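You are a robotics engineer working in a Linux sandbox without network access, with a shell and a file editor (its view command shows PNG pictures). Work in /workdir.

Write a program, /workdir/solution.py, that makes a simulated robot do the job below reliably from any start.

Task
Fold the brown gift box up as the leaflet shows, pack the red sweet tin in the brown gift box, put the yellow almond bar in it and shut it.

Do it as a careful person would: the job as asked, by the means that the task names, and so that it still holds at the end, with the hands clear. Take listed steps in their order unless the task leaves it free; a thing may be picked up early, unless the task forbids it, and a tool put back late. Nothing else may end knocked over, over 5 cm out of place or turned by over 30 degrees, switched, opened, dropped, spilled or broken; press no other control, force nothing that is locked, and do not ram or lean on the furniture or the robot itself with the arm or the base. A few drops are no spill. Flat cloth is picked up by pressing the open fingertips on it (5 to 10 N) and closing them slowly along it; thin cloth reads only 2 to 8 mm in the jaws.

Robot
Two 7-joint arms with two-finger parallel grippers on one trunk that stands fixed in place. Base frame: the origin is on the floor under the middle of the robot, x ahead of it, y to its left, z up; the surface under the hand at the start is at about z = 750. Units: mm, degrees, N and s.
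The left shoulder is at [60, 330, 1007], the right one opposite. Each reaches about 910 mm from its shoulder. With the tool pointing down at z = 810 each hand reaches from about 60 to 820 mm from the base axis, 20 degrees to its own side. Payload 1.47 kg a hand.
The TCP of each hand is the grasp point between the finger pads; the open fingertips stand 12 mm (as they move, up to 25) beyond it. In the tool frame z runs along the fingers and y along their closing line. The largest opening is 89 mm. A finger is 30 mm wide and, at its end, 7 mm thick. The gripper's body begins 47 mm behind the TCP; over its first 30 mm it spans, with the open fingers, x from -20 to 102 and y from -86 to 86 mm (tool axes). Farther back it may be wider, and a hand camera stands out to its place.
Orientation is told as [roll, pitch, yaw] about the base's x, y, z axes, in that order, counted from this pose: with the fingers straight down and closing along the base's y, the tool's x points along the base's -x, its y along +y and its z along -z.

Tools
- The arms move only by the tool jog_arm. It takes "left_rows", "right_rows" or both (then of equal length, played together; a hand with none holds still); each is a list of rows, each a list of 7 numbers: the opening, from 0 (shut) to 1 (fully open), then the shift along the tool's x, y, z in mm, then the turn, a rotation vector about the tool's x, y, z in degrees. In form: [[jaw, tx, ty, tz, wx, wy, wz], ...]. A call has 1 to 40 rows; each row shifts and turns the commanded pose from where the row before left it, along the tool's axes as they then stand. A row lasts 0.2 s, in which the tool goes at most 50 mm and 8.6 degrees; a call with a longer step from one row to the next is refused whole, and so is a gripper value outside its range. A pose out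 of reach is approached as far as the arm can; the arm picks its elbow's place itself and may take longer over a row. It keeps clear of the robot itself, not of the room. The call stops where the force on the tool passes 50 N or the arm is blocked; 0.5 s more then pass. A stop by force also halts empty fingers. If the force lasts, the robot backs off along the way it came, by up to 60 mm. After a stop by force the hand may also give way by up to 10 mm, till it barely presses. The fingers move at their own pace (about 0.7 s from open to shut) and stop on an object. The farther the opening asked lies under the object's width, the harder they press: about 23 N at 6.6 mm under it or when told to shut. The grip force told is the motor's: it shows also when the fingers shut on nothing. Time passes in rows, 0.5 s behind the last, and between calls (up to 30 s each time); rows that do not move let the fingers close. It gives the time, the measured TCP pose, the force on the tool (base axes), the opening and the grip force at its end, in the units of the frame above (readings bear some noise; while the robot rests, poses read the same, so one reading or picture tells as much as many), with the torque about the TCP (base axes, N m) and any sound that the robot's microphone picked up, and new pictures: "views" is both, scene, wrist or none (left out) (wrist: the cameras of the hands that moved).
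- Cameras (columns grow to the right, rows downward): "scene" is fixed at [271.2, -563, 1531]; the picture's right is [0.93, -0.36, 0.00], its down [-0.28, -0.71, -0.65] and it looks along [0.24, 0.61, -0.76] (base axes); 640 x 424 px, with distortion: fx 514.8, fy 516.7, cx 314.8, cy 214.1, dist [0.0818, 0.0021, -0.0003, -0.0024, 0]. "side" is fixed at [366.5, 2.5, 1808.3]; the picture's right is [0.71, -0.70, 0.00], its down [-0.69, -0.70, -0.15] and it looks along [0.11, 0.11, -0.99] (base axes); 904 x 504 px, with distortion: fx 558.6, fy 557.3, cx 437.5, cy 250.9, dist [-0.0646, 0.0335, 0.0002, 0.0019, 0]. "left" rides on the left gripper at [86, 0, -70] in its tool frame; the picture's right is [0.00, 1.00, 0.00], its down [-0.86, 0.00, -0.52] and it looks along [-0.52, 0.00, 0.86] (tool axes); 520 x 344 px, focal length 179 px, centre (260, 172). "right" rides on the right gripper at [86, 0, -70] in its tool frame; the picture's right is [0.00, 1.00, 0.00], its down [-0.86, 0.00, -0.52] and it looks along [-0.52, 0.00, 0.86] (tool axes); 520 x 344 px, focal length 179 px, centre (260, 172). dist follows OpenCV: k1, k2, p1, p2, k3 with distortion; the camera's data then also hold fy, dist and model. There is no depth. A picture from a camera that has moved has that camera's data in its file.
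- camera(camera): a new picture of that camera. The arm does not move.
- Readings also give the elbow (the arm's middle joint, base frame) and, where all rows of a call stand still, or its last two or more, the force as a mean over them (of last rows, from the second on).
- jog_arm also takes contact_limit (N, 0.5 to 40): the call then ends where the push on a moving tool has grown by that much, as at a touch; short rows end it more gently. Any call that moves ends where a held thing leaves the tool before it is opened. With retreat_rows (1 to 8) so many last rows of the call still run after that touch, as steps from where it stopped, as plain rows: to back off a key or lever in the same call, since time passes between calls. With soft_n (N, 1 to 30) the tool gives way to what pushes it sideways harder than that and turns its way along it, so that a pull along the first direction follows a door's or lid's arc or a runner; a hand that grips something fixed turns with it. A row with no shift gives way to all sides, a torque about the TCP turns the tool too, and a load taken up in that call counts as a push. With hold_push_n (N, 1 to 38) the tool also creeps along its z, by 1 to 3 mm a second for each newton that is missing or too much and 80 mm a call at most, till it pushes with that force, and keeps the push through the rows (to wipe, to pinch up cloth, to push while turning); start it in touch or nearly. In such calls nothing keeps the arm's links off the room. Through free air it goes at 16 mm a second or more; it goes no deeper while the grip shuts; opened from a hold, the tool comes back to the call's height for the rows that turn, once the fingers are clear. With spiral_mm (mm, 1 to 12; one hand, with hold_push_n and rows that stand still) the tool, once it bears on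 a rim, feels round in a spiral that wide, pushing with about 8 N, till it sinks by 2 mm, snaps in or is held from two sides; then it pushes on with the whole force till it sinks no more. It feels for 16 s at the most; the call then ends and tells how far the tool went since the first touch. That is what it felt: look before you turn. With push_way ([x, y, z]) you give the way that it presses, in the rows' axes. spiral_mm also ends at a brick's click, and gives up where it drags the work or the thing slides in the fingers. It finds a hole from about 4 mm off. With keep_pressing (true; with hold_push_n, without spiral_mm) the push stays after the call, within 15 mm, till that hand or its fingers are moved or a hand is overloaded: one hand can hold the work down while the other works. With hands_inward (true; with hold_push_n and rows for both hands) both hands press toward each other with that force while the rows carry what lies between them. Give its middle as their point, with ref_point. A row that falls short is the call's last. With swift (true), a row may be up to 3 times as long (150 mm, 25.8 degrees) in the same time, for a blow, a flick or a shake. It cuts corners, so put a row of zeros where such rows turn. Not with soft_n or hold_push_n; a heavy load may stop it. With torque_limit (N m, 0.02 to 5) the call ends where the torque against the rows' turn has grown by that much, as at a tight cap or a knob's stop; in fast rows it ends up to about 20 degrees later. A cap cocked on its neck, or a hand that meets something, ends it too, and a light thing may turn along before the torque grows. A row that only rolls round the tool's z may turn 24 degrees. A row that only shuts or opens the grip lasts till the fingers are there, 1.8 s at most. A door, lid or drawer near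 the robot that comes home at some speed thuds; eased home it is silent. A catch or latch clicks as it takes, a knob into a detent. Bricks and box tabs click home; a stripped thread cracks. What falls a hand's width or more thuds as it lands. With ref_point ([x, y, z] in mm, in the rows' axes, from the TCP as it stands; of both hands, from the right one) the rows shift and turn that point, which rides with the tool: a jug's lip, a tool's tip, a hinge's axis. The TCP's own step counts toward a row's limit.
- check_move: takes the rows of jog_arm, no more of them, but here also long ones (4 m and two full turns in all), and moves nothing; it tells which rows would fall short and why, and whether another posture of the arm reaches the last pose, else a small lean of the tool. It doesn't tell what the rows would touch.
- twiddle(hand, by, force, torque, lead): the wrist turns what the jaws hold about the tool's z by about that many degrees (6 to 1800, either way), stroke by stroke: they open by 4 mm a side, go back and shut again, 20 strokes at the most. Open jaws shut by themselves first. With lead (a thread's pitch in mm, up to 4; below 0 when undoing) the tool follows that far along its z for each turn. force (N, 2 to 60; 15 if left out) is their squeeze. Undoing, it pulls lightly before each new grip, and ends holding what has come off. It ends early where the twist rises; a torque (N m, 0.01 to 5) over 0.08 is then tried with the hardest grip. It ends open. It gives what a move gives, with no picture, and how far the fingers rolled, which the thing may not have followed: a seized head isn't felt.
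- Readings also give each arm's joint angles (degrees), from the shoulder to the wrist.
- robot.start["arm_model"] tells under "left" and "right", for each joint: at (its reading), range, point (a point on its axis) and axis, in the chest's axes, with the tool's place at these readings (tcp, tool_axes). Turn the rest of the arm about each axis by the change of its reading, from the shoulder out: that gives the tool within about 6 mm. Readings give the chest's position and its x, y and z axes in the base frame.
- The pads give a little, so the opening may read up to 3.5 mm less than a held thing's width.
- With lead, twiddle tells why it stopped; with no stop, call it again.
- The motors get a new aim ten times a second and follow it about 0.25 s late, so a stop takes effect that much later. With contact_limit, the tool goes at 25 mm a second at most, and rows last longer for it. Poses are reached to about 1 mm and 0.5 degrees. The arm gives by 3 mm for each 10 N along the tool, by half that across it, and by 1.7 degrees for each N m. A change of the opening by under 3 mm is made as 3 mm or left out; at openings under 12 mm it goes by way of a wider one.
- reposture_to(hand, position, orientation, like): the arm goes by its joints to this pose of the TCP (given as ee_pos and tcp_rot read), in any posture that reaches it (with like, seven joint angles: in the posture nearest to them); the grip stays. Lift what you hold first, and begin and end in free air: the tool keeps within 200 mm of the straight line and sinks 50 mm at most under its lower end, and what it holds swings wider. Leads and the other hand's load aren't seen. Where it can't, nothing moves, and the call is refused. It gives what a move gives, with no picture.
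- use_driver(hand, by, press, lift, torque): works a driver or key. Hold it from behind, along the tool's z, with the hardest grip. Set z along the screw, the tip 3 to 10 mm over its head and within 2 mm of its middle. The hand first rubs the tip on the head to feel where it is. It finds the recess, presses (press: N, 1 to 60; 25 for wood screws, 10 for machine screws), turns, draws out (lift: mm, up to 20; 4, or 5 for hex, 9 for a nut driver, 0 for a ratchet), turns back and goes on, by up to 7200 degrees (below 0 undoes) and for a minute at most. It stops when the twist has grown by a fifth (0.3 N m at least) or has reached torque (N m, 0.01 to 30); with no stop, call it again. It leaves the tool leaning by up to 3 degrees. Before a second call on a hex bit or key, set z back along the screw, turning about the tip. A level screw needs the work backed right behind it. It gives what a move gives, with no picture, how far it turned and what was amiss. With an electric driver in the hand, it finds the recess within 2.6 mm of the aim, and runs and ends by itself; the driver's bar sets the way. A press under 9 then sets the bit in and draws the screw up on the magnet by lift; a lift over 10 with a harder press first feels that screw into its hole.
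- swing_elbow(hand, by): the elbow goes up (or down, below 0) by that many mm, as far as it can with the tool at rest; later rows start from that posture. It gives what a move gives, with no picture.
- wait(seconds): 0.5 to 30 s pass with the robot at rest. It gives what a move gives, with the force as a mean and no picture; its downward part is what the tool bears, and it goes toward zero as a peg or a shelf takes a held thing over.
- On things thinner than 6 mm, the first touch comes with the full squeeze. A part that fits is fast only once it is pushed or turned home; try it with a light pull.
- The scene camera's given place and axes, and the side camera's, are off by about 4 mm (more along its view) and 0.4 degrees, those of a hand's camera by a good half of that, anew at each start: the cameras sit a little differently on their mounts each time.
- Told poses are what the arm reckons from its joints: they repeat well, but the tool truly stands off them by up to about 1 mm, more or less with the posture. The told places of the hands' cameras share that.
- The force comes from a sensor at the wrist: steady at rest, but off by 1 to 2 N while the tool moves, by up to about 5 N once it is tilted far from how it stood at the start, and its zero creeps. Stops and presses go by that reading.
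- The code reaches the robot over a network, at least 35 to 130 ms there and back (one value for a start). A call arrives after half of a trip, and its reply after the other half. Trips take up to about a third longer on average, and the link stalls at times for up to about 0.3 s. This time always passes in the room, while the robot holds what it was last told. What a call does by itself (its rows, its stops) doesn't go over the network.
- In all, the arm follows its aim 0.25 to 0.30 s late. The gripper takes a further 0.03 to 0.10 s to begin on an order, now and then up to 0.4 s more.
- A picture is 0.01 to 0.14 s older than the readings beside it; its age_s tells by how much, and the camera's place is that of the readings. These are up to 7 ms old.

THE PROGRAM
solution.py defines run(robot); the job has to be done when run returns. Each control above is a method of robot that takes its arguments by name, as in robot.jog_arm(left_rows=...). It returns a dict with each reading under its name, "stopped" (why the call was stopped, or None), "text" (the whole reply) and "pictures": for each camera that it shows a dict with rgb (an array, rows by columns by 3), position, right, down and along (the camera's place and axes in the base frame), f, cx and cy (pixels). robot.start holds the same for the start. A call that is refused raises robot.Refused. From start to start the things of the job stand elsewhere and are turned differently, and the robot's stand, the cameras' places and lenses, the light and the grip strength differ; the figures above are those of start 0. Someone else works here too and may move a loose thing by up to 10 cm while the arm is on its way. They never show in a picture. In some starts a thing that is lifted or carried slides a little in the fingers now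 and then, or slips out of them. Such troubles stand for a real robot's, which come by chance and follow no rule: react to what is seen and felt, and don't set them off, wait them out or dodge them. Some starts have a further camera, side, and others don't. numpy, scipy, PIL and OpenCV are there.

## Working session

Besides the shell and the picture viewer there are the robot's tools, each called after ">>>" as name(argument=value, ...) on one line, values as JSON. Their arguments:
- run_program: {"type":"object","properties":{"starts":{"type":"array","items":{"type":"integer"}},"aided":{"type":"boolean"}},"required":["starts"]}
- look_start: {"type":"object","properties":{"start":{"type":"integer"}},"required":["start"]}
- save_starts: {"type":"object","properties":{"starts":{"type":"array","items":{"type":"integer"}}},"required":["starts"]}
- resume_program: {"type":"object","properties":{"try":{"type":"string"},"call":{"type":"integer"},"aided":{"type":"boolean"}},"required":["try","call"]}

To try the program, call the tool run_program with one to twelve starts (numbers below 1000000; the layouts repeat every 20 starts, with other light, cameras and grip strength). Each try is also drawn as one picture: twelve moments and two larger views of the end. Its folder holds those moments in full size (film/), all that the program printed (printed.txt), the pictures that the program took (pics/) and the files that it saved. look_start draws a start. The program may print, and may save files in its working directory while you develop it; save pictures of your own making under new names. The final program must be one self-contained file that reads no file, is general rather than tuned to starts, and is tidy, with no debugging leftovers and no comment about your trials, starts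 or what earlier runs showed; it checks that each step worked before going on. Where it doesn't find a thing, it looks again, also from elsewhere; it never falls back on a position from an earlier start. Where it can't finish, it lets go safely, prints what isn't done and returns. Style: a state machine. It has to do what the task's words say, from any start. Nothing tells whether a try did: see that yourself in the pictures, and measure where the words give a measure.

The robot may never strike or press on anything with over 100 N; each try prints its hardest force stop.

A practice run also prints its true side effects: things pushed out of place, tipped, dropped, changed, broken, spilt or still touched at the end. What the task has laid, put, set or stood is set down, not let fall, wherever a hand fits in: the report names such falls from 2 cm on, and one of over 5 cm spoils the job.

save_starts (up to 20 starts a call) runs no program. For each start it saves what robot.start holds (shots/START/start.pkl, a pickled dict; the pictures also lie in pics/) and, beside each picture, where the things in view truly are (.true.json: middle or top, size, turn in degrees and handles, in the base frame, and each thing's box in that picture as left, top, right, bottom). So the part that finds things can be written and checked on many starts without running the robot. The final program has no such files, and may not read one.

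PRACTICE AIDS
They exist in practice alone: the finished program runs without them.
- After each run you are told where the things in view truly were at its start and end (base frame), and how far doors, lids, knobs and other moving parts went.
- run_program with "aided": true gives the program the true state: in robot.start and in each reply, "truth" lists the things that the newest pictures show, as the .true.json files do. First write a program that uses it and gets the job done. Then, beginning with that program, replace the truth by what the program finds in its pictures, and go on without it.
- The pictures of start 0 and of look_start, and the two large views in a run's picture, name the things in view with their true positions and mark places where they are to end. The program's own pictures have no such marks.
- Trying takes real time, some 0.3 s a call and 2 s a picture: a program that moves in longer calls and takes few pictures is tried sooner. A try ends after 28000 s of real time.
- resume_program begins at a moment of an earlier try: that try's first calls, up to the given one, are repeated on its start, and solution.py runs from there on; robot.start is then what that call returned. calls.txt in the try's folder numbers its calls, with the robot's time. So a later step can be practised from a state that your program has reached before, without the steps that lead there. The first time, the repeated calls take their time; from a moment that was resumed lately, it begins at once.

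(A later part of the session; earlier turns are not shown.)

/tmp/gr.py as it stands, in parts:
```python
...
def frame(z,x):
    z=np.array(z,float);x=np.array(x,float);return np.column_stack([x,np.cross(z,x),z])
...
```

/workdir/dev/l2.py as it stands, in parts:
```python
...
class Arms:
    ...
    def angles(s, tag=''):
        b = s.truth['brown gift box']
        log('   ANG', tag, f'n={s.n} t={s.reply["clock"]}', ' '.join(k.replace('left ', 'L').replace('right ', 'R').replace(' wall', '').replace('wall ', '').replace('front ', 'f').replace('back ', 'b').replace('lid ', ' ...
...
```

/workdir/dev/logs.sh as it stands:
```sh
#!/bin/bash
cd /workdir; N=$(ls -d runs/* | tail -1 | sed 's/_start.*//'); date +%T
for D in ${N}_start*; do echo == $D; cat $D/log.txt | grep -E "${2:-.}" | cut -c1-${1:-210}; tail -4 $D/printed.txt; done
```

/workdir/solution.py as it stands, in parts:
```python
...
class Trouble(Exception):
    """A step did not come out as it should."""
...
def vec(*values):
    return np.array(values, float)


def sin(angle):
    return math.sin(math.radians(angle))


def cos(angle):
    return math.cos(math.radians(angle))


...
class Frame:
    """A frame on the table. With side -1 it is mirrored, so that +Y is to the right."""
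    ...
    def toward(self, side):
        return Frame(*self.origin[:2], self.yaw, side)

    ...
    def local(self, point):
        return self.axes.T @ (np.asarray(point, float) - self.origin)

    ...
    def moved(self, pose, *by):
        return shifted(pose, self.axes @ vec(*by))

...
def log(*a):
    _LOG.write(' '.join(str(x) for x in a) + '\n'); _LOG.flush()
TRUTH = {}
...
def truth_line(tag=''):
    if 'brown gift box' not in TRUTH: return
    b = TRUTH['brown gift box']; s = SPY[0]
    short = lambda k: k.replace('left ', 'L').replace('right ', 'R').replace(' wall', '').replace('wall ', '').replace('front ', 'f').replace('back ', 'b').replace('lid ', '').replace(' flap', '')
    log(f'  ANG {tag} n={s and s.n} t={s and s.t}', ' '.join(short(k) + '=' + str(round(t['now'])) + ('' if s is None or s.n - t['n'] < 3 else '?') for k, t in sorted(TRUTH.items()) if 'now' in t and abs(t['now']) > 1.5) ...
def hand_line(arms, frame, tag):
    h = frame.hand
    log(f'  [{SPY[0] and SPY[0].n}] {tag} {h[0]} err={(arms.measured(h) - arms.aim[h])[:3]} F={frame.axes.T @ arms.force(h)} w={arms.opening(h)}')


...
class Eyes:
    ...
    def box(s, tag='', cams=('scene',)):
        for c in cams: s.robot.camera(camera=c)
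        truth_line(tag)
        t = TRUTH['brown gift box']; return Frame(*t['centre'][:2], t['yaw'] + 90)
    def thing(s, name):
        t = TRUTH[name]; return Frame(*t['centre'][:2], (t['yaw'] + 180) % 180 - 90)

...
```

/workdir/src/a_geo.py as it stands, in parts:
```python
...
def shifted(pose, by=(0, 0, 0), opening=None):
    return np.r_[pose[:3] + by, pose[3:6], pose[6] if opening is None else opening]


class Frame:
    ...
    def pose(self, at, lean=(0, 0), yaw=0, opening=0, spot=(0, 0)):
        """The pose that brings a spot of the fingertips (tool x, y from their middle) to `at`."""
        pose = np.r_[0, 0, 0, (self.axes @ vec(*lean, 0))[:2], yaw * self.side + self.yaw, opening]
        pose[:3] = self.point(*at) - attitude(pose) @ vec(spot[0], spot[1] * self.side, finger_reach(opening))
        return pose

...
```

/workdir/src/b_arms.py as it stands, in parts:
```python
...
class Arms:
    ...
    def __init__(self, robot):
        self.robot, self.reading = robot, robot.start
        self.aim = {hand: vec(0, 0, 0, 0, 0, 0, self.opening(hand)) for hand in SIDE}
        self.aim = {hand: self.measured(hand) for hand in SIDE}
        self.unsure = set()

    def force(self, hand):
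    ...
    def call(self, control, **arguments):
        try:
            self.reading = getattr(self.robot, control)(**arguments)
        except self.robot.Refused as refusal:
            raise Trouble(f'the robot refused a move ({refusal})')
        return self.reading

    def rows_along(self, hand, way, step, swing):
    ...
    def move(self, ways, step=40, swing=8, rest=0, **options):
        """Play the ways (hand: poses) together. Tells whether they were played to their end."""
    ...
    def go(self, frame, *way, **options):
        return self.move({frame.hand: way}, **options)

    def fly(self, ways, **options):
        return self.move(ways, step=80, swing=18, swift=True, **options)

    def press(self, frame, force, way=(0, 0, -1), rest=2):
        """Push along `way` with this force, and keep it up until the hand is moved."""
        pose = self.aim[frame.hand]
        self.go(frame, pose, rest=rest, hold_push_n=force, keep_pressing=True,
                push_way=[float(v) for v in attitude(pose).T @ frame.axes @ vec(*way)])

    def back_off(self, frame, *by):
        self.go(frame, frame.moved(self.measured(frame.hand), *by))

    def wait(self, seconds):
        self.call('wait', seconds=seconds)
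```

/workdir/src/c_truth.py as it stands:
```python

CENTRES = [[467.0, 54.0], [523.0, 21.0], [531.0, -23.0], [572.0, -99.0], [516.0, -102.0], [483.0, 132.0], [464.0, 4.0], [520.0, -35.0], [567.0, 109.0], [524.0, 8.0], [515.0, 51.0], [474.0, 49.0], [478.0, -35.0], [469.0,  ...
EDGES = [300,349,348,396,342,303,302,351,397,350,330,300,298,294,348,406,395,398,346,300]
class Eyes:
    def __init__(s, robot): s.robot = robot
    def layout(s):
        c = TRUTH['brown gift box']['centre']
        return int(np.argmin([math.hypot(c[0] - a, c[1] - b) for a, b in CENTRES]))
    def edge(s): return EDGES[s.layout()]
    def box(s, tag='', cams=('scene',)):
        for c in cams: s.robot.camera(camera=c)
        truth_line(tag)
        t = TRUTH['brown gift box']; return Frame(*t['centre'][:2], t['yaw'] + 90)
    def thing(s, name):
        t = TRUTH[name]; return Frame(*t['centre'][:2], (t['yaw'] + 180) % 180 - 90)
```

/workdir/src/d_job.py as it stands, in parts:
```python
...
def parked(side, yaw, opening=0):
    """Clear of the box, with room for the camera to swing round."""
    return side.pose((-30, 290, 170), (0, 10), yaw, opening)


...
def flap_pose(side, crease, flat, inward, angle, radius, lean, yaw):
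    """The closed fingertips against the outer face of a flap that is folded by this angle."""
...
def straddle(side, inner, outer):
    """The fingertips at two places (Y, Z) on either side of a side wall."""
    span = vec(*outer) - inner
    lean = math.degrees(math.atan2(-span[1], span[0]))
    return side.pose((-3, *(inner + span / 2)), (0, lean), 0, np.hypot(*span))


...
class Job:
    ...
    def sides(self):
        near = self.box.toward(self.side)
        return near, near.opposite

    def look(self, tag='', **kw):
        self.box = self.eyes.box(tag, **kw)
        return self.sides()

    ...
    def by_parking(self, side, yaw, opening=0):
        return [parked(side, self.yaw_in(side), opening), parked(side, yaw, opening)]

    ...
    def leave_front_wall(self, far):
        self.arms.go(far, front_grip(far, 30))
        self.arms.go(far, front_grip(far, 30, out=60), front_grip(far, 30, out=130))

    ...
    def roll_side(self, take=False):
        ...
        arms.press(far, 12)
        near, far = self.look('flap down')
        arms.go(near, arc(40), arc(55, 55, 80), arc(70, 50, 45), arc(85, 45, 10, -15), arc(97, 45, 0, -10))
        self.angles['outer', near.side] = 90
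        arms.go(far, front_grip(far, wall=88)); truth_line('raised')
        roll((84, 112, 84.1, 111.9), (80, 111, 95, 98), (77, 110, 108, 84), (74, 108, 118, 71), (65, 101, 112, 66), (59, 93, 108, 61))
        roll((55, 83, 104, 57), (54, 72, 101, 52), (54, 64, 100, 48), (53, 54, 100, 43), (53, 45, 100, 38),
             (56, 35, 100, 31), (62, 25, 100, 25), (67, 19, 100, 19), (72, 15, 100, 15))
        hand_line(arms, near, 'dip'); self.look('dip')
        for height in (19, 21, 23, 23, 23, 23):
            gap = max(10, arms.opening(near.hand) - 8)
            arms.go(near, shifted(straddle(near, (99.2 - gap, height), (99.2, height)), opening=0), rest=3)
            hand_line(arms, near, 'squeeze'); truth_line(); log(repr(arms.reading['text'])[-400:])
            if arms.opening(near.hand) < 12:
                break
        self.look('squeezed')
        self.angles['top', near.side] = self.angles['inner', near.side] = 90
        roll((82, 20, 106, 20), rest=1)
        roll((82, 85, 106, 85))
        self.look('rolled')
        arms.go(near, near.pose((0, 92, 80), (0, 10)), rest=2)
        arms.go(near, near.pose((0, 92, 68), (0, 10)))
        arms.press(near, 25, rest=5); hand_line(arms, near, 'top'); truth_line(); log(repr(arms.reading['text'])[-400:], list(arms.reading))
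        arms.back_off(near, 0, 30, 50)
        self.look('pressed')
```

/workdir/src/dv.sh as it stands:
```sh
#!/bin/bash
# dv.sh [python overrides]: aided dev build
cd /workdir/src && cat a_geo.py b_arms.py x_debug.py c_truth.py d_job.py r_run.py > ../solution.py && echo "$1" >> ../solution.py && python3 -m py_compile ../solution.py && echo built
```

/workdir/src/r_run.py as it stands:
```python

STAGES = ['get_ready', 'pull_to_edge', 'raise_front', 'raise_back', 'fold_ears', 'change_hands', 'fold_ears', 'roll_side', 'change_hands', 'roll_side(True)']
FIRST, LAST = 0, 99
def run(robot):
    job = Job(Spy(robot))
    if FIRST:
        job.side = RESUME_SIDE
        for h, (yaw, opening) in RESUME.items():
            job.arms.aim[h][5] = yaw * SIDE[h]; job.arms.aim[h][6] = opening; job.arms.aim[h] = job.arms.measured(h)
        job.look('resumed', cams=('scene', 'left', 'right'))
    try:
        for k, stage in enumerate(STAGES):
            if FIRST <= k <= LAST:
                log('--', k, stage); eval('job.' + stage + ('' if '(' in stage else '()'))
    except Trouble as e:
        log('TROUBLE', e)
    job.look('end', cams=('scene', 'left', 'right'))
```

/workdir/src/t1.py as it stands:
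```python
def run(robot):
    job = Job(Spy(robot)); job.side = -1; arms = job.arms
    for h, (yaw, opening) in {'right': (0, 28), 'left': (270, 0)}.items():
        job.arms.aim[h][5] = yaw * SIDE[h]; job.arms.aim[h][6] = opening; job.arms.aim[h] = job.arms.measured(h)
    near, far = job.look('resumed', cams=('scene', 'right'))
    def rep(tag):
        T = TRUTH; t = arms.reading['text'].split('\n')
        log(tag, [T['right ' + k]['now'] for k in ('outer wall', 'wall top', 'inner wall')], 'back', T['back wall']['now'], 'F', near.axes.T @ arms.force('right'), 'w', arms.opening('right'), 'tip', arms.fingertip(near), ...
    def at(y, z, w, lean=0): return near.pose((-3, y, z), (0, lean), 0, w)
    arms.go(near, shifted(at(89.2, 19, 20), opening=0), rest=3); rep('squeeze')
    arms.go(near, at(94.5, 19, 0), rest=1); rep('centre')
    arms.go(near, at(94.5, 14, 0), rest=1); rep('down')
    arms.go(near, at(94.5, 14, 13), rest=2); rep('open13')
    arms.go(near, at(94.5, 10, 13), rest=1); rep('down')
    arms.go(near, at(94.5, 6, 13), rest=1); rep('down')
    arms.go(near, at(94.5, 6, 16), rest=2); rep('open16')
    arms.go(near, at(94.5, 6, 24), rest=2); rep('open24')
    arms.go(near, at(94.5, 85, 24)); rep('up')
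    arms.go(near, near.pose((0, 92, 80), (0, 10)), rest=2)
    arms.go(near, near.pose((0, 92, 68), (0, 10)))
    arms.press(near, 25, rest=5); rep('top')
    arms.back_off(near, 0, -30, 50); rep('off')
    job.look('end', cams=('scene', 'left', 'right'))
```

>>> resume_program(try="030_start12", call=80, aided=true)

```text
start 12: the program ran to its end; ended at 155 s after 18 calls; force stops 0; side effects: gift box front is still touched; picture: runs/031_start12/film.png
truly, at the start (base frame, mm): brown gift box middle [478.0, -35.0, 751.0], turned -97.0 degrees; red sweet tin middle [501.0, 258.0, 760.0], turned -86.0 degrees; brown gift box inside top [482.0, -36.0, 753.0], turned -97.0 degrees; yellow almond bar middle [500.0, -360.0, 759.0], turned -90.0 degrees; brown gift box right wall top middle [458.0, -199.0, 751.0], turned to 0.0 degrees (shut 90.0, open 0.0); brown gift box right outer wall middle [462.0, -164.0, 751.0], turned to 0.0 degrees (shut 90.0, open 0.0); brown gift box right inner wall middle [454.0, -233.0, 751.0], turned to 0.0 degrees (shut 90.0, open 0.0); brown gift box right front ear middle [370.0, -147.0, 751.0], turned to -0.0 degrees (shut 90.0, open 0.0); brown gift box right back ear middle [557.0, -169.0, 751.0], turned to 0.0 degrees (shut 90.0, open 0.0); brown gift box left front ear middle [398.0, 99.0, 751.0], turned to -0.0 degrees (shut 90.0, open 0.0); brown gift box front wall middle [383.0, -24.0, 751.0], turned to 0.0 degrees (shut 90.0, open 0.0); brown gift box left wall top middle [497.0, 129.0, 751.0], turned to 0.0 degrees (shut 90.0, open 0.0); brown gift box left outer wall middle [493.0, 94.0, 751.0], turned to 0.0 degrees (shut 90.0, open 0.0); brown gift box left inner wall middle [501.0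, 163.0, 751.0], turned to 0.0 degrees (shut 90.0, open 0.0); brown gift box back wall middle [573.0, -46.0, 751.0], turned to -0.0 degrees (shut 90.0, open 0.0); brown gift box right lid wing middle [654.0, -167.0, 751.0], turned to 0.0 degrees (shut 90.0, open 0.0)
truly, at the end (base frame, mm): brown gift box middle [387.0, -37.0, 752.0], turned -92.0 degrees; red sweet tin middle [501.0, 258.0, 760.0], turned -86.0 degrees; brown gift box inside top [391.0, -37.0, 754.0], turned -92.0 degrees; yellow almond bar middle [500.0, -360.0, 759.0], turned -90.0 degrees; brown gift box front wall middle [322.0, -34.0, 784.0], turned to 87.9 degrees (shut 90.0, open 0.0); brown gift box left front ear middle [354.0, 61.0, 783.0], turned to 86.6 degrees (shut 90.0, open 0.0); brown gift box right inner wall middle [383.0, -148.0, 822.0], turned to 62.8 degrees (shut 90.0, open 0.0); brown gift box right lid wing middle [459.0, -150.0, 879.0], turned to 0.2 degrees (shut 90.0, open 0.0); brown gift box lid middle [463.0, -39.0, 877.0], turned to 0.1 degrees (shut 90.0, open 0.0); brown gift box right wall top middle [381.0, -176.0, 805.0], turned to 40.8 degrees (shut 90.0, open 0.0); brown gift box right front ear middle [347.0, -133.0, 784.0], turned to 85.6 degrees (shut 90.0, open 0.0); brown gift box right back ear middle [421.0, -136.0, 786.0], turned to 84.3 degrees (shut 90.0, open 0.0); brown gift box left back ear middle [429.0, 59.0, 784.0], turned to 85.3 degrees (shut 90.0, open 0.0); brown gift box left outer wall middle [392.0, 93.0, 752.0], turned to 0.6 degrees (shut 90.0, open 0.0); brown gift box right outer wall middle [382.0, -156.0, 777.0], turned to 49.6 degrees (shut 90.0, open 0.0); brown gift box tuck flap middle [472.0, -39.0, 967.0], turned to -0.0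 degrees (shut 90.0, open 0.0)
truly, parts that move: brown gift box right wall top turns from 90 (shut) to 0 (open) degrees: 0 at the start, -0.3 to 78.6 on the way, 40.8 at the end; brown gift box right outer wall turns from 90 (shut) to 0 (open) degrees: 0 at the start, 0 to 90.4 on the way, 49.6 at the end; brown gift box right inner wall turns from 90 (shut) to 0 (open) degrees: 0 at the start, 0 to 111.2 on the way, 62.8 at the end; brown gift box right front ear turns from 90 (shut) to 0 (open) degrees: -0 at the start, -4.6 to 164.6 on the way, 85.6 at the end; brown gift box right back ear turns from 90 (shut) to 0 (open) degrees: 0 at the start, -35.8 to 154.8 on the way, 84.3 at the end; brown gift box left front ear turns from 90 (shut) to 0 (open) degrees: -0 at the start, -4.6 to 167.3 on the way, 86.6 at the end; brown gift box front wall turns from 90 (shut) to 0 (open) degrees: 0 at the start, 0 to 89.9 on the way, 87.9 at the end; brown gift box left wall top turns from 90 (shut) to 0 (open) degrees: 0 at the start, 0 to 2.7 on the way, 1.2 at the end
```

```bash
cd /workdir; dev/logs.sh 260
```

```text
23:30:37
== runs/031_start12
  ANG resumed n=2 t=137.4 back=83 front=88 Lbear=85 Lfear=87 Rbear=89 Rfear=90 Rinner=83 Router=89 Rtop=78 [386, -37, 752] -2.0 0
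squeeze [90.2, 68.9, 111.1] back 83.5 F [ 3.9  4.8 -0.2] w 9.3 tip [-0.9 93.1 16.6] []
centre [90.0, 68.8, 111.2] back 83.5 F [ 3.2 -0.3 -0.2] w 9.3 tip [-1.6 96.1 17.2] []
down [90.0, 69.0, 111.1] back 83.5 F [1.6 0.  4.6] w 9.6 tip [-1.1 95.3 15.2] []
open13 [89.7, 68.8, 107.5] back 83.5 F [ 0.  -1.6  0.3] w 13.6 tip [-3.1 94.4 13.3] []
down [89.8, 69.5, 107.4] back 83.5 F [-0.2 -1.4  0.2] w 13.6 tip [-2.8 94.4  9.6] []
down [89.8, 69.5, 107.6] back 83.5 F [ 0.1 -0.8  0.4] w 13.3 tip [-2.8 94.3  5.4] []
open16 [89.7, 69.3, 106.5] back 83.5 F [ 0.2 -1.   0.4] w 16.4 tip [-3.2 94.7  5.5] []
open24 [89.5, 68.7, 104.5] back 83.5 F [ 0.4 -1.1  0.6] w 23.6 tip [-3.1 95.4  5.6] []
up [52.2, 40.8, 63.6] back 83.4 F [-0.  -0.3  0. ] w 23.6 tip [-2.7 95.1 84.7] []
top [50.6, 44.5, 74.3] back 84.1 F [-6.  -2.6 24.4] w 0.0 tip [ 0.1 88.3 67.2] []
off [49.6, 40.8, 62.8] back 84.1 F [-0.  -0.4 -0.3] w 0.0 tip [ -3.5  60.1 116.7] []
  ANG end n=18 t=154.3 back=84? front=88 Lbear=85 Lfear=87 Rbear=84 Rfear=86 Rinner=63 Router=50 Rtop=41 [387, -37, 752] -2.0 0
```

```bash
cd /workdir/src && python3 - <<'E'
s=open('t1.py').read()
a=s.index("    def at(y"); b=s.index("    job.look('end'")
s=s[:a]+'''    def at(y, z, w, x=-3, lean=0): return near.pose((x, y, z), (-lean, 0), 0, w)
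    arms.go(near, shifted(at(89.2, 19, 20), opening=0), rest=3); rep('squeeze')
    arms.go(near, at(94.5, 19, 14), rest=1); rep('open')
    arms.go(near, at(94.5, 30, 14, 20, 33), rest=1); rep('lean')
    arms.press(near, 8, rest=4); rep('press8')
    arms.go(near, shifted(arms.aim['right'], opening=0), rest=2); rep('close')
    arms.go(near, shifted(arms.aim['right'], opening=14), rest=1); rep('open')
    arms.press(near, 20, rest=4); rep('press20')
    arms.press(near, 32, rest=4); rep('press32')
    job.look('pressed', cams=('scene', 'left', 'right'))
    arms.go(near, at(94.5, 40, 24, 10, 25), at(94.5, 90, 24, 0, 10)); rep('up')
'''+s[b:]
open('t1.py','w').write(s)
E
./dv.sh "$(cat t1.py)"
```

```text
built
```

>>> resume_program(try="030_start12", call=80, aided=true)

```text
start 12: the program ran to its end; ended at 152 s after 17 calls; force stops 0; side effects: gift box front is still touched; picture: runs/032_start12/film.png
truly, at the start (base frame, mm): brown gift box middle [478.0, -35.0, 751.0], turned -97.0 degrees; red sweet tin middle [501.0, 258.0, 760.0], turned -86.0 degrees; brown gift box inside top [482.0, -36.0, 753.0], turned -97.0 degrees; yellow almond bar middle [500.0, -360.0, 759.0], turned -90.0 degrees; brown gift box right wall top middle [458.0, -199.0, 751.0], turned to 0.0 degrees (shut 90.0, open 0.0); brown gift box right outer wall middle [462.0, -164.0, 751.0], turned to 0.0 degrees (shut 90.0, open 0.0); brown gift box right inner wall middle [454.0, -233.0, 751.0], turned to 0.0 degrees (shut 90.0, open 0.0); brown gift box right front ear middle [370.0, -147.0, 751.0], turned to -0.0 degrees (shut 90.0, open 0.0); brown gift box right back ear middle [557.0, -169.0, 751.0], turned to 0.0 degrees (shut 90.0, open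 0.0); brown gift box left front ear middle [398.0, 99.0, 751.0], turned to -0.0 degrees (shut 90.0, open 0.0); brown gift box front wall middle [383.0, -24.0, 751.0], turned to 0.0 degrees (shut 90.0, open 0.0); brown gift box left wall top middle [497.0, 129.0, 751.0], turned to 0.0 degrees (shut 90.0, open 0.0); brown gift box left outer wall middle [493.0, 94.0, 751.0], turned to 0.0 degrees (shut 90.0, open 0.0); brown gift box left inner wall middle [501.0, 163.0, 751.0], turned to 0.0 degrees (shut 90.0, open 0.0); brown gift box back wall middle [573.0, -46.0, 751.0], turned to -0.0 degrees (shut 90.0, open 0.0); brown gift box right lid wing middle [654.0, -167.0, 751.0], turned to 0.0 degrees (shut 90.0, open 0.0)
truly, at the end (base frame, mm): brown gift box middle [386.0, -37.0, 752.0], turned -92.0 degrees; red sweet tin middle [501.0, 258.0, 760.0], turned -86.0 degrees; brown gift box inside top [390.0, -37.0, 753.0], turned -92.0 degrees; yellow almond bar middle [500.0, -360.0, 759.0], turned -90.0 degrees; brown gift box front wall middle [322.0, -34.0, 783.0], turned to 88.4 degrees (shut 90.0, open 0.0); brown gift box right wall top middle [383.0, -132.0, 815.0], turned to 91.5 degrees (shut 90.0, open 0.0); brown gift box left front ear middle [354.0, 61.0, 783.0], turned to 86.6 degrees (shut 90.0, open 0.0); brown gift box right lid wing middle [451.0, -150.0, 878.0], turned to 0.2 degrees (shut 90.0, open 0.0); brown gift box right outer wall middle [383.0, -135.0, 784.0], turned to 89.5 degrees (shut 90.0, open 0.0); brown gift box right inner wall middle [383.0, -128.0, 784.0], turned to 87.9 degrees (shut 90.0, open 0.0); brown gift box right front ear middle [347.0, -131.0, 783.0], turned to 89.5 degrees (shut 90.0, open 0.0); brown gift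 box right back ear middle [419.0, -133.0, 783.0], turned to 89.5 degrees (shut 90.0, open 0.0); brown gift box left back ear middle [427.0, 59.0, 783.0], turned to 85.3 degrees (shut 90.0, open 0.0); brown gift box left outer wall middle [391.0, 93.0, 752.0], turned to 0.6 degrees (shut 90.0, open 0.0); brown gift box lid middle [456.0, -40.0, 877.0], turned to 0.1 degrees (shut 90.0, open 0.0); brown gift box back wall middle [452.0, -39.0, 783.0], turned to 87.7 degrees (shut 90.0, open 0.0)
truly, parts that move: brown gift box right wall top turns from 90 (shut) to 0 (open) degrees: 0 at the start, 0 to 92.5 on the way, 91.5 at the end; brown gift box right outer wall turns from 90 (shut) to 0 (open) degrees: 0 at the start, 0 to 90.4 on the way, 89.5 at the end; brown gift box right inner wall turns from 90 (shut) to 0 (open) degrees: 0 at the start, 0 to 111.1 on the way, 87.9 at the end; brown gift box right front ear turns from 90 (shut) to 0 (open) degrees: -0 at the start, -0 to 90.2 on the way, 89.5 at the end; brown gift box right back ear turns from 90 (shut) to 0 (open) degrees: 0 at the start, 0 to 90.4 on the way, 89.5 at the end; brown gift box left front ear turns from 90 (shut) to 0 (open) degrees: -0 at the start, -0 to 86.6 on the way, 86.6 at the end; brown gift box front wall turns from 90 (shut) to 0 (open) degrees: 0 at the start, 0 to 89.4 on the way, 88.4 at the end; brown gift box left wall top turns from 90 (shut) to 0 (open) degrees: 0 at the start, 0 to 0 on the way, 0 at the end
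```

```bash
cd /workdir; dev/logs.sh 260
```

```text
23:33:09
== runs/032_start12
  ANG resumed n=2 t=137.4 back=83 front=88 Lbear=85 Lfear=87 Rbear=89 Rfear=90 Rinner=83 Router=89 Rtop=78 [386, -37, 752] -2.0 0
squeeze [90.2, 68.9, 111.1] back 83.5 F [ 3.9  4.8 -0.2] w 9.3 tip [-0.6 93.1 16.7] []
open [89.8, 68.3, 108.0] back 83.4 F [ 0.8 -1.7 -0.4] w 12.7 tip [-2.9 94.8 18.6] []
lean [89.8, 68.1, 108.6] back 83.4 F [-1.  -2.1 -0.1] w 12.7 tip [18.8 94.6 29. ] []
press8 [89.8, 69.5, 107.6] back 83.4 F [-2.5  0.1  8. ] w 12.7 tip [19.3 93.9 22.3] []
close [90.0, 69.7, 110.3] back 83.5 F [-3.2  3.1 15.5] w 9.3 tip [20.1 94.9 22.2] []
open [89.9, 70.1, 108.9] back 83.5 F [-0.2 -0.1  1.6] w 14.3 tip [20.  95.1 22.4] []
  [9] t=148.4  ['heard: click, click']
press20 [90.4, 84.6, 94.7] back 86.4 F [-3.1  2.6 18.1] w 14.3 tip [19.6 92.5 19.5] ['heard: click, click']
press32 [90.4, 92.5, 87.8] back 86.6 F [-6.2  6.8 31.8] w 14.3 tip [19.  91.7 18. ] []
  ANG pressed n=13 t=150.1 back=87 front=88 Lbear=85 Lfear=87 Rbear=90 Rfear=90 Rinner=88 Router=90 Rtop=92 [387, -36, 752] -2.0 0
up [89.5, 91.5, 87.9] back 87.7 F [-0.2 -0.3  0.1] w 24.5 tip [-4.3 99.4 96.3] []
  ANG end n=17 t=151.8 back=88 front=88 Lbear=85 Lfear=87 Rbear=90 Rfear=90 Rinner=88 Router=90 Rtop=92 [386, -37, 752] -2.0 0
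```

```bash
cd /workdir/src
python3 - <<'E'
s=open('d_job.py').read()
a=s.index("        hand_line(arms, near, 'dip'); self.look('dip')")
s=s[:a]+'''        self.angles['top', near.side] = self.angles['inner', near.side] = 90
        self.look('dip')

    def seat_side(self):
        """Squeeze the rolled wall, then press its top with the palm until its tabs click into the floor."""
        arms, (near, far) = self.arms, self.sides()

        def astride(z, opening, x=-3, lean=0):
            return near.pose((x, 94.5, z), (-lean, 0), 0, opening)

        for height in (19, 21, 23, 23, 23, 23):
            gap = max(10, arms.opening(near.hand) - 8)
            arms.go(near, shifted(straddle(near, (99.2 - gap, height), (99.2, height)), opening=0), rest=3)
            hand_line(arms, near, 'squeeze'); truth_line()
            if arms.opening(near.hand) < 12:
                break
        arms.go(near, astride(20, 14), astride(20, 14), astride(28, 14, 20, 33))
        clicks = arms.clicks
        for force in (24, 28, 32):
            arms.press(near, 8)
            arms.go(near, shifted(arms.aim[near.hand], opening=0), rest=1)
            arms.go(near, shifted(arms.aim[near.hand], opening=14))
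            arms.press(near, force, rest=4)
            hand_line(arms, near, 'seat'); truth_line()
            if arms.clicks >= clicks + 2:
                break
        arms.go(near, astride(40, 24, 10, 25), astride(90, 24, -10, 15))
        self.look('seated')

    def fold_lid_flaps(self):
        arms, (near, far) = self.arms, self.sides()

        def on_lid(opening, out=0):
            return near.pose((64, 68 + out * sin(55), 148 + out * cos(55)), (0, 55), 90, opening)

        def tuck(angle):
            return flap_pose(far, vec(64, -25, 189), vec(0, 0, 1), vec(-1, 0, 0), angle, 45, (0, 25), 0)

        def wing(side, angle, out=0):
            clear = 1.5 + 3.5 * abs(cos(angle))
            at = (64 - 35 * sin(angle) + clear * cos(angle), 87 + 35 * cos(angle) + clear * sin(angle) + out, 145 + out / 2)
            return side.pose(at, (0, 60), 90, 44, (16, 25.5))

        def on_wing(side, opening, out=0):
            return side.pose((61, 57 + out, 145 + out / 2), (0, 60), 90, opening, (16, 0))

        def crease_wing(side):
            arms.go(side, *[wing(side, a) for a in range(-45, 136, 15)], step=20)
            arms.go(side, on_wing(side, 25), on_wing(side, 0), rest=3)
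            self.angles['wing', side.side] = 168
            hand_line(arms, side, 'wing'); truth_line()

        self.leave_front_wall(far)
        near, far = self.look('flaps')
        arms.fly({near.hand: [near.pose((-20, 150, 150), (-10, 10), 0, 24), parked(near, 45, 44), on_lid(44, 150), on_lid(44, 20)],
                  far.hand: self.by_parking(far, 0) + [far.moved(tuck(-30), 0, 200, 70), far.moved(tuck(-30), 0, 0, 50)]})
        arms.go(near, on_lid(44), on_lid(0), rest=3)
        hand_line(arms, near, 'lid')
        arms.go(far, *map(tuck, (-30, 0, 25, 50, 70, 90, 110, TUCK)), rest=2)
        truth_line()
        self.angles['tuck'] = 63
        arms.go(far, *map(tuck, (100, 75, 50)))
        arms.fly({far.hand: [far.moved(tuck(50), 0, 60, 50), far.pose((60, 190, 260), (0, 35), 45, 44), wing(far, -45, 90), wing(far, -45, 20)]})
        self.look('tuck')
        crease_wing(far)
        arms.go(near, on_lid(44), rest=1)
        arms.fly({near.hand: [on_lid(44, 100), wing(near, -45, 70), wing(near, -45, 20)]})
        crease_wing(near)
        arms.wait(8)
        truth_line()
        arms.move({side.hand: [on_wing(side, 44), on_wing(side, 44), on_wing(side, 44, 40)] for side in (near, far)})
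        self.angles['wing', 1] = self.angles['wing', -1] = 95
        arms.fly({side.hand: [on_wing(side, 44, 100), parked(side, 90, 44)] for side in (near, far)})
        self.look('flaps done')

    def pack(self, name, s, width, place):
        arms, side, item = self.arms, self.box.toward(s), self.eyes.thing(name)
        yaw = item.yaw + 180 * round((90 * s - item.yaw) / 180)
        item = Frame(*item.origin[:2], yaw, s)

        def holding(frame, x, y, z, opening=0):
            return shifted(frame.pose((x - 10, y, z + 9), (-15, 0), 0, width), opening=opening)

        wide = width + 26
        arms.fly({side.hand: [holding(item, 0, 0, 110, wide), holding(item, 0, 0, 35, wide)]}, rest=1)
        arms.go(side, holding(item, 0, 0, 0, wide))
        arms.go(side, holding(item, 0, 0, 0))
        hand_line(arms, side, 'grasp')
        arms.go(side, holding(item, 0, 0, 100), holding(side, -90, 200, 100), holding(side, -70, place[1], 95),
                holding(side, place[0] - 10, place[1], 75))
        arms.go(side, holding(side, place[0] - 6, place[1], 55), holding(side, *place, 12), step=25)
        arms.go(side, holding(side, *place, -1), contact_limit=4)
        hand_line(arms, side, 'placed')
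        arms.go(side, shifted(arms.aim[side.hand], opening=width + 7))
        if s > 0:
            def pusher(y, z):
                return side.pose((place[0] - 4, y, z), (-15, 0), 0, 0, (0, 7))
            arms.go(side, holding(side, *place, 25, width + 7), holding(side, place[0], 0, 28, 0), pusher(-18, 36), pusher(-18, 16))
            arms.go(side, pusher(14, 16), step=12)
            arms.go(side, pusher(5, 20), side.moved(pusher(5, 20), -20, 0, 40), side.moved(pusher(5, 20), -70, 0, 75))
        else:
            arms.go(side, holding(side, *place, 25, width + 7), holding(side, -60, place[1], 90, width + 7))
        arms.fly({side.hand: [side.pose((-80, 150, 130), (-10, 5)), parked(side, 0)]})
        self.look('packed'); log('   ', TRUTH[name]['centre'], TRUTH[name]['yaw'], side.local(TRUTH[name]['centre']))

    def shut(self):
        arms, (near, far) = self.arms, self.sides()

        def faces(lid, tuck):
            """Points (X, Z) on the outside of the lid and of the tuck flap, near the crease between them."""
            crease = vec(64, 64.5) + 124.5 * vec(-sin(lid), cos(lid))
            return (crease + 26 * vec(sin(lid), -cos(lid)) + 1.5 * vec(cos(lid), sin(lid)),
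                    crease + 33 * vec(-sin(lid + tuck), cos(lid + tuck)) + 1.5 * vec(cos(lid + tuck), sin(lid + tuck)))

        def corner(lid, tuck):
            rear, front = faces(lid, tuck)
            lean, opening = math.degrees(math.atan2(*(rear - front)[::-1])), np.hypot(*(rear - front))
            return near.pose((front[0], 0, front[1]), (min(18, -lean), 0), 90, opening, (0, opening / 2))

        def on_lid(lid, lean, opening=40):
            rear = faces(lid, 90)[0]
            return near.pose((rear[0], 0, rear[1]), (lean, 0), 90, opening, (0, -opening / 2))

        hold = far.pose((-20, 94, 66), (0, 58), 0, 0, (0, 7))
        start = corner(0, 45)
        arms.fly({far.hand: [far.moved(hold, 0, 80, 50), far.moved(hold, 0, 0, 15)],
                  near.hand: [near.pose((0, 200, 290), (0, 0), 60, 50), near.moved(start, 0, 0, 50), near.moved(start, 0, 0, 15)]}, rest=1)
        arms.go(far, hold)
        arms.press(far, 25)
        for a in ((5, 70), (15, 85), (28, 98), (42, 106), (55, 112), (62, 114), (69, 114)):
            arms.go(near, corner(*a), step=20); self.angles.update(lid=a[0], tuck=a[1])
            hand_line(arms, near, str(a)); self.look()
        arms.go(near, on_lid(70, -20), on_lid(72, 0)); self.look('in', cams=('scene', near.hand, far.hand))
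        arms.back_off(far, 0, 50, 30)
        arms.go(near, on_lid(80, 10), on_lid(89, 10), step=12); hand_line(arms, near, 'down'); self.look()
        arms.press(near, 10, rest=4); hand_line(arms, near, 'pressed'); self.look()
        arms.press(near, 20, rest=4); hand_line(arms, near, 'pressed'); self.look()
        arms.back_off(near, 0, 0, 60); self.look('off')
        arms.wait(3); self.look('shut')
TUCK = 125
'''
open('d_job.py','w').write(s)
s=open('b_arms.py').read()
s=s.replace("        self.unsure = set()\n","        self.unsure, self.clicks = set(), 0\n")
s=s.replace("""            raise Trouble(f'the robot refused a move ({refusal})')
""","""            raise Trouble(f'the robot refused a move ({refusal})')
        self.clicks += sum(line.count('click') for line in re.findall(r'heard:.*', self.reading['text']))
""")
open('b_arms.py','w').write(s)
s=open('r_run.py').read()
s=s.replace("'roll_side', 'change_hands', 'roll_side(True)']","""'roll_side', 'seat_side', 'change_hands', 'roll_side(True)', 'seat_side',
          'fold_lid_flaps', 'pack("red sweet tin", 1, 56, (8, 19))', 'pack("yellow almond bar", -1, 44, (2, 25))', 'shut']""")
open('r_run.py','w').write(s)
E
./dv.sh; python3 mock.py 12 5 'seat|flaps|pack|shut' | cut -c1-230; python3 mock.py all 8; grep -n "def seat_side\|def fold_lid\|def pack\|def shut" ../solution.py
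```

```text
built
12 seat_side:563 (4) r.fing~front ear-:-4@1 r.fing~back ear-:-4@1 r.fing~top-:-4@1 r.fing~outer-:-4@1 r.fing~inner-:-4@1
12 seat_side:567 (7) r.fing~back ear-:-4@1 r.link~top-:-0@7 r.fing~outer-:-0@1 r.fing~top-:-0@1 r.link~inner-:0@7 r.link~outer-:0@7 r.fing~front ear-:1@1 r.fing~inner-:1@1
12 seat_side:570 (3) r.fing~back ear-:-3@1 r.link~top-:-0@1 r.link~inner-:0@1 r.link~outer-:0@1 r.fing~front ear-:3@1
12 seat_side:571 (2) r.fing~outer-:-4@1 r.fing~inner-:-4@1 r.fing~top-:-4@1 r.fing~back ear-:-4@1 r.fing~front ear-:-4@1
12 seat_side:572 (1) r.fing~back ear-:-3@1 r.link~top-:-0@1 r.link~inner-:0@1 r.link~outer-:0@1 r.fing~front ear-:3@1
12 seat_side:573 (5) r.fing~back ear-:-3@1 r.link~top-:-0@1 r.link~inner-:0@1 r.link~outer-:0@1 r.fing~front ear-:3@1
12 seat_side:577 (3) r.fing~back ear-:2@1
12 seat_side:563 (4) l.fing~front ear+:-4@1 l.fing~back ear+:-4@1 l.fing~outer+:-4@1 l.fing~top+:-4@1 l.fing~inner+:-4@1
12 seat_side:567 (7) l.fing~back ear+:-4@1 l.link~top+:-0@7 l.fing~outer+:-0@1 l.fing~top+:-0@1 l.link~inner+:0@7 l.link~outer+:0@7 l.fing~front ear+:1@1 l.fing~inner+:1@3
12 seat_side:570 (3) l.fing~back ear+:-3@1 l.link~top+:-0@1 l.link~inner+:0@1 l.link~outer+:0@1 l.fing~front ear+:3@1
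12 seat_side:571 (2) l.fing~outer+:-4@1 l.fing~inner+:-4@1 l.fing~top+:-4@1 l.fing~back ear+:-4@1 l.fing~front ear+:-4@1
12 seat_side:572 (1) l.fing~back ear+:-3@1 l.link~top+:-0@1 l.link~inner+:0@1 l.link~outer+:0@1 l.fing~front ear+:3@1
12 seat_side:573 (5) l.fing~back ear+:-3@1 l.link~top+:-0@1 l.link~inner+:0@1 l.link~outer+:0@1 l.fing~front ear+:3@1
12 seat_side:577 (3) l.fing~back ear+:2@1
12 fold_lid_flaps:607 (5) l.fing~wing+:-4@2 l.link~wing+:-4@2 l.fing~lid:-4@2
12 fold_lid_flaps:609 (11) r.fing~tuck:-4@3
12 fold_lid_flaps:612 (3) r.link~tuck:-8@1 r.fing~tuck:-4@2
12 fold_lid_flaps:598 (14) r.link~wing-:-15@14 r.fing~wing-:-4@5
12 fold_lid_flaps:599 (5) r.link~wing-:-16@1 r.fing~lid:-4@2
12 fold_lid_flaps:616 (2) l.link~wing+:-4@1
12 fold_lid_flaps:598 (14) l.link~wing+:-15@14 l.fing~wing+:-4@5
12 fold_lid_flaps:599 (5) l.link~wing+:-16@1 l.fing~lid:-4@2
12 pack:636 (1) l.fing~tin:-4@1
12 pack:637 (1) l.fing~tin:-4@1 l.fing~table:2@1
12 pack:639 (16) l.fing~tin:-1@1
12 pack:642 (1) l.fing~floor:-2@1 l.fing~table:1@1
12 pack:644 (1) l.link~top+:-4@1 l.link~inner+:-4@1 l.link~front ear+:1@1 l.fing~floor:3@1 l.link~outer+:4@1
12 pack:648 (4) l.fing~top+:3@1 l.fing~inner+:3@1
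12 pack:636 (1) r.fing~bar:-3@1
12 pack:637 (1) r.fing~bar:-4@1 r.fing~table:4@1
12 pack:639 (16) r.fing~bar:3@1
12 pack:642 (1) r.fing~floor:2@1 r.fing~table:3@1
12 pack:644 (1) r.link~inner-:-4@1 r.link~top-:-4@1 r.link~front ear-:1@1 r.fing~floor:4@1 r.link~outer-:4@1 r.fing~table:5@1
12 pack:652 (4) r.fing~inner-:3@1 r.fing~top-:3@1
12 shut:676F (9) l.reach~:-12@7
12 shut:678 (1) r.fing~top-:-2@1 r.fing~outer-:-0@1 r.fing~inner-:2@1 r.fing~front ear-:3@1
12 shut:679 (3) r.fing~top-:-2@1 r.fing~outer-:-0@1 r.fing~inner-:2@1 r.fing~front ear-:3@1
12 shut:681 (2) l.fing~tuck:-3@2 l.fing~lid:-1@2
12 shut:681 (2) l.fing~lid:-4@2 l.fing~tuck:-4@2
12 shut:681 (2) l.fing~tuck:-4@1 l.fing~lid:-4@2
12 shut:681 (3) l.fing~lid:-4@1 l.fing~tuck:-4@3
12 shut:681 (3) l.fing~lid:-4@2 l.fing~tuck:-4@2
12 shut:681 (1) l.fing~lid:-4@1 l.fing~tuck:-4@1
12 shut:683 (7) l.fing~lid:-3@4 l.fing~front:4@1
12 shut:685 (4) l.fing~lid:-4@3
12 shut:686 (5) l.fing~lid:-3@1
12 shut:687 (5) l.fing~lid:-3@1
12 shut:688 (2) l.fing~lid:-3@1
time 273 []
0 shut:676F (9) r.reach~:-23@7
0 shut:681 (2) r.reach~:2@1
1 shut:676F (9) r.reach~:-42@7
1 shut:681 (2) r.reach~:-18@1
2 shut:676F (9) l.reach~:-42@7
2 shut:681 (2) l.reach~:-18@1
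3 shut:676F (9) l.reach~:-114@7
3 shut:681 (2) l.reach~:-91@1
3 shut:681 (2) l.reach~:-64@1
3 shut:681 (2) l.reach~:-27@1
4 shut:676F (9) l.reach~:-77@7
4 shut:681 (2) l.reach~:-53@1
4 shut:681 (2) l.reach~:-26@1
5 shut:676F (9) r.reach~:-67@7
5 shut:681 (2) r.reach~:-43@1
5 shut:681 (2) r.reach~:-17@1
6 shut:676F (9) r.reach~:-1@7
7 shut:676F (9) l.reach~:-50@7
7 shut:681 (2) l.reach~:-26@1
7 shut:681 (2) l.reach~:3@1
8 shut:676F (9) r.reach~:-120@7
8 shut:681 (2) r.reach~:-97@1
8 shut:681 (2) r.reach~:-70@1
8 shut:681 (2) r.reach~:-33@1
9 shut:676F (9) r.reach~:-37@7
9 shut:681 (2) r.reach~:-13@1
10 shut:676F (9) r.reach~:-42@7
10 shut:681 (2) r.reach~:-18@1
11 shut:676F (9) r.reach~:-20@7
11 shut:681 (2) r.reach~:5@1
12 shut:676F (9) l.reach~:-12@7
13 shut:676F (9) r.reach~:1@7
14 shut:676F (9) r.reach~:-42@7
14 shut:681 (2) r.reach~:-17@1
15 shut:676F (9) l.reach~:-86@7
15 shut:681 (2) l.reach~:-63@1
15 shut:681 (2) l.reach~:-34@1
15 shut:681 (2) l.reach~:6@1
16 shut:676F (9) r.reach~:-117@7
16 shut:681 (2) r.reach~:-94@1
16 shut:681 (2) r.reach~:-67@1
16 shut:681 (2) r.reach~:-30@1
17 shut:676F (9) l.reach~:-70@7
17 shut:681 (2) l.reach~:-46@1
17 shut:681 (2) l.reach~:-17@1
18 shut:676F (9) r.reach~:-34@7
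18 shut:681 (2) r.reach~:-9@1
19 shut:676F (9) r.reach~:-9@7
time 276 []
554:    def seat_side(self):
580:    def fold_lid_flaps(self):
626:    def pack(self, name, s, width, place):
656:    def shut(self):
```

```bash
cd /workdir/src && python3 - <<'E'
s=open('d_job.py').read()
s=s.replace("(min(18, -lean), 0), 90, opening, (0, opening / 2))","(min(-8, -lean), 0), 90, opening, (0, opening / 2))")
s=s.replace("""    def shut(self):
        arms, (near, far) = self.arms, self.sides()
""","""    def shut(self):
        self.side = 1 if self.box.origin[1] > 0 else -1
        arms, (near, far) = self.arms, self.sides()
""")
s=s.replace("near.pose((0, 200, 290), (0, 0), 60, 50), near.moved(start, 0, 0, 50)","near.pose((-30, 180, 265), (-10, 0), 60, 50), near.moved(start, -5, 0, 35)")
s=s.replace("frame.pose((x - 10, y, z + 9)","frame.pose((x - 10, y, z + 10)").replace("pusher(14, 16)","pusher(17, 16)").replace("pusher(-18, 36), pusher(-18, 16)","pusher(-22, 36), pusher(-22, 16)")
open('d_job.py','w').write(s)
s=open('r_run.py').read()
s=s.replace("(8, 19)","(8, 16)").replace("(2, 25)","(2, 23)")
open('r_run.py','w').write(s)
E
./dv.sh; python3 mock.py all 12; python3 mock.py 12 5 'shut.*F|pack.*F|flaps.*F'; ./dv.sh "FIRST=8;LAST=12;RESUME_SIDE=-1;RESUME={'right':(0,28),'left':(270,0)}"
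```

```text
built
time 276 []
time 273 []
built
```

>>> resume_program(try="030_start12", call=80, aided=true)

```text
start 12: the program ran to its end; ended at 229 s after 56 calls; force stops 0; side effects: none; picture: runs/033_start12/film.png
truly, at the start (base frame, mm): brown gift box middle [478.0, -35.0, 751.0], turned -97.0 degrees; red sweet tin middle [501.0, 258.0, 760.0], turned -86.0 degrees; brown gift box inside top [482.0, -36.0, 753.0], turned -97.0 degrees; yellow almond bar middle [500.0, -360.0, 759.0], turned -90.0 degrees; brown gift box right wall top middle [458.0, -199.0, 751.0], turned to 0.0 degrees (shut 90.0, open 0.0); brown gift box right outer wall middle [462.0, -164.0, 751.0], turned to 0.0 degrees (shut 90.0, open 0.0); brown gift box right inner wall middle [454.0, -233.0, 751.0], turned to 0.0 degrees (shut 90.0, open 0.0); brown gift box right front ear middle [370.0, -147.0, 751.0], turned to -0.0 degrees (shut 90.0, open 0.0); brown gift box right back ear middle [557.0, -169.0, 751.0], turned to 0.0 degrees (shut 90.0, open 0.0); brown gift box left front ear middle [398.0, 99.0, 751.0], turned to -0.0 degrees (shut 90.0, open 0.0); brown gift box front wall middle [383.0, -24.0, 751.0], turned to 0.0 degrees (shut 90.0, open 0.0); brown gift box left wall top middle [497.0, 129.0, 751.0], turned to 0.0 degrees (shut 90.0, open 0.0); brown gift box left outer wall middle [493.0, 94.0, 751.0], turned to 0.0 degrees (shut 90.0, open 0.0); brown gift box left inner wall middle [501.0, 163.0, 751.0], turned to 0.0 degrees (shut 90.0, open 0.0); brown gift box back wall middle [573.0, -46.0, 751.0], turned to -0.0 degrees (shut 90.0, open 0.0); brown gift box right lid wing middle [654.0, -167.0, 751.0], turned to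 0.0 degrees (shut 90.0, open 0.0)
truly, at the end (base frame, mm): brown gift box middle [396.0, -36.0, 751.0], turned -92.0 degrees; red sweet tin middle [501.0, 258.0, 760.0], turned -86.0 degrees; brown gift box inside top [400.0, -36.0, 753.0], turned -92.0 degrees; yellow almond bar middle [500.0, -360.0, 759.0], turned -90.0 degrees; brown gift box left lid wing middle [441.0, 44.0, 878.0], turned to 102.9 degrees (shut 90.0, open 0.0); brown gift box right lid wing middle [435.0, -119.0, 879.0], turned to 103.5 degrees (shut 90.0, open 0.0); brown gift box left wall top middle [400.0, 59.0, 814.0], turned to 91.8 degrees (shut 90.0, open 0.0); brown gift box right wall top middle [392.0, -131.0, 815.0], turned to 84.8 degrees (shut 90.0, open 0.0); brown gift box left front ear middle [364.0, 60.0, 782.0], turned to 89.6 degrees (shut 90.0, open 0.0); brown gift box left outer wall middle [400.0, 62.0, 783.0], turned to 89.6 degrees (shut 90.0, open 0.0); brown gift box right front ear middle [357.0, -130.0, 782.0], turned to 89.6 degrees (shut 90.0, open 0.0); brown gift box left inner wall middle [400.0, 55.0, 783.0], turned to 87.6 degrees (shut 90.0, open 0.0); brown gift box right inner wall middle [393.0, -128.0, 784.0], turned to 94.5 degrees (shut 90.0, open 0.0); brown gift box left back ear middle [435.0, 57.0, 782.0], turned to 89.6 degrees (shut 90.0, open 0.0); brown gift box tuck flap middle [437.0, -38.0, 953.0], turned to 61.5 degrees (shut 90.0, open 0.0); brown gift box lid middle [461.0, -39.0, 877.0], turned to -0.7 degrees (shut 90.0, open 0.0)
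truly, parts that move: brown gift box right wall top turns from 90 (shut) to 0 (open) degrees: 0 at the start, 0 to 84.9 on the way, 84.8 at the end; brown gift box right outer wall turns from 90 (shut) to 0 (open) degrees: 0 at the start, 0 to 90.4 on the way, 89.6 at the end; brown gift box right inner wall turns from 90 (shut) to 0 (open) degrees: 0 at the start, 0 to 111.7 on the way, 94.5 at the end; brown gift box right front ear turns from 90 (shut) to 0 (open) degrees: -0 at the start, -0 to 90.1 on the way, 89.6 at the end; brown gift box right back ear turns from 90 (shut) to 0 (open) degrees: 0 at the start, 0 to 90.2 on the way, 89.6 at the end; brown gift box left front ear turns from 90 (shut) to 0 (open) degrees: -0 at the start, -0 to 90.1 on the way, 89.6 at the end; brown gift box front wall turns from 90 (shut) to 0 (open) degrees: 0 at the start, 0 to 89.7 on the way, 89.3 at the end; brown gift box left wall top turns from 90 (shut) to 0 (open) degrees: 0 at the start, 0 to 99.2 on the way, 91.8 at the end
```

```bash
cd /workdir; dev/logs.sh 260 | sed -E 's/[LR][bf]ear=-?[0-9]+\?? //g'
```

```text
23:42:39
== runs/033_start12
  ANG resumed n=3 t=137.4 back=83 front=88 Rinner=83 Router=89 Rtop=78 [386, -37, 752] -2.0 0
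-- 8 seat_side
  [4] squeeze r err=[ 2.1 -3.6 -2.3] F=[3.5 4.1 0. ] w=9.3
  ANG  n=4 t=139.2 back=84 front=89 Rinner=112 Router=90 Rtop=68 [384, -35, 752] -2.0 0
  [9] t=147.3  ['heard: click, click']
  [9] seat r err=[-2.1 -1.9 10.4] F=[-4.5  4.5 23.1] w=14.3
  ANG  n=9 t=147.3 back=84 front=88 Rinner=95 Router=90 Rtop=84 [387, -37, 752] -2.0 0
  ANG seated n=11 t=148.6 back=88 front=88 Rinner=94 Router=90 Rtop=85 [386, -37, 752] -2.0 0
-- 9 change_hands
  ANG changed n=14 t=151.0 back=88 front=88 Lwing=9 Rinner=94 Router=90 Rtop=85 [386, -37, 751] -2.0 0
-- 10 roll_side(True)
  [16] grip r err=[ 0.  -0.1  0.7] F=[ 0.3 -0.4  0.4] w=2.8
  ANG flap down n=21 t=163.5 back=88 front=90 Linner=6 Lwing=9? Louter=16 Ltop=7 Rinner=94 Router=90 Rtop=85 [386, -36, 762] -2.0 10
  ANG raised n=23 t=168.3 back=88 front=89 Linner=7 Lwing=9 Louter=90 Ltop=7 Rinner=94 Router=90 Rtop=85 [385, -37, 753] -2.0 1
  ANG dip n=26 t=173.2 back=88 front=88 Linner=59 Lwing=9 Louter=90 Ltop=99 Rinner=94 Router=90 Rtop=85 [384, -36, 752] -2.0 0
-- 11 seat_side
  [27] squeeze l err=[ 1.6  3.3 -0.9] F=[ 2.5  4.  -1.1] w=9.3
  ANG  n=27 t=174.8 back=88 front=89 Linner=109 Lwing=9 Louter=90 Ltop=71 Rinner=94 Router=90 Rtop=85 [383, -39, 752] -2.0 0
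  [29] t=178.1  ['heard: click, click']
  [32] seat l err=[-2.3  2.7 11. ] F=[-5.3  5.8 24.4] w=14.3
  ANG  n=32 t=182.5 back=89 front=88 Linner=88 Lwing=9 Louter=90 Ltop=92 Rinner=94 Router=90 Rtop=85 [384, -37, 751] -2.0 0
  ANG seated n=34 t=183.7 back=89 front=89 Linner=88 Lwing=9 Louter=90 Ltop=92 Rinner=94 Router=90 Rtop=85 [385, -37, 752] -2.0 0
-- 12 fold_lid_flaps
  ANG flaps n=37 t=186.2 back=89? front=89 Linner=88 Lwing=9 Louter=90 Ltop=92 Rinner=94 Router=90 Rtop=85 [384, -37, 751] -2.0 0
  [39] lid l err=[ 0.5  0.7 -0.5] F=[-0.4  0.3  0. ] w=3.1
  ANG  n=40 t=197.5 back=90 front=89 Linner=88 Louter=90 Ltop=92 Rinner=94? Router=90? Rtop=85 tuck=120 [385, -37, 752] -2.0 0
  ANG tuck n=43 t=203.1 back=90 front=89 Linner=88 Louter=90 Ltop=92 Rinner=94? Router=90? Rtop=85 tuck=62 [384, -37, 752] -2.0 0
  [45] wing r err=[ 0.7 -0.9  0.6] F=[ 0.9  2.3 -0.3] w=6.8
  ANG  n=45 t=208.5 back=90 front=89? Linner=88 Louter=90 Ltop=92 Rinner=94 Rwing=172 Router=90 Rtop=85 tuck=62 [383, -35, 752] -2.0 0
  [49] wing l err=[1.1 1.2 0.1] F=[-0.6  2.3 -0.2] w=7.1
  ANG  n=49 t=216.7 back=90 front=89? Linner=88 Lwing=172 Louter=90 Ltop=92 Rinner=94 Rwing=172 Router=90 Rtop=85 tuck=62 [382, -35, 752] -2.0 0
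  ANG  n=50 t=225.3 back=90? front=89? Linner=88 Lwing=172 Louter=90 Ltop=92 Rinner=94 Rwing=172 Router=90 Rtop=85 tuck=62 [382, -35, 752] -2.0 0
  ANG flaps done n=53 t=228.7 back=90? front=89? Linner=88 Lwing=103 Louter=90 Ltop=92 Rinner=94 Rwing=104 Router=90 Rtop=85 tuck=62 [396, -36, 751] -2.0 0
  ANG end n=56 t=228.7 back=90? front=89? Linner=88 Lwing=103 Louter=90 Ltop=92 Rinner=94 Rwing=104 Router=90 Rtop=85 tuck=62 [396, -36, 751] -2.0 0
```

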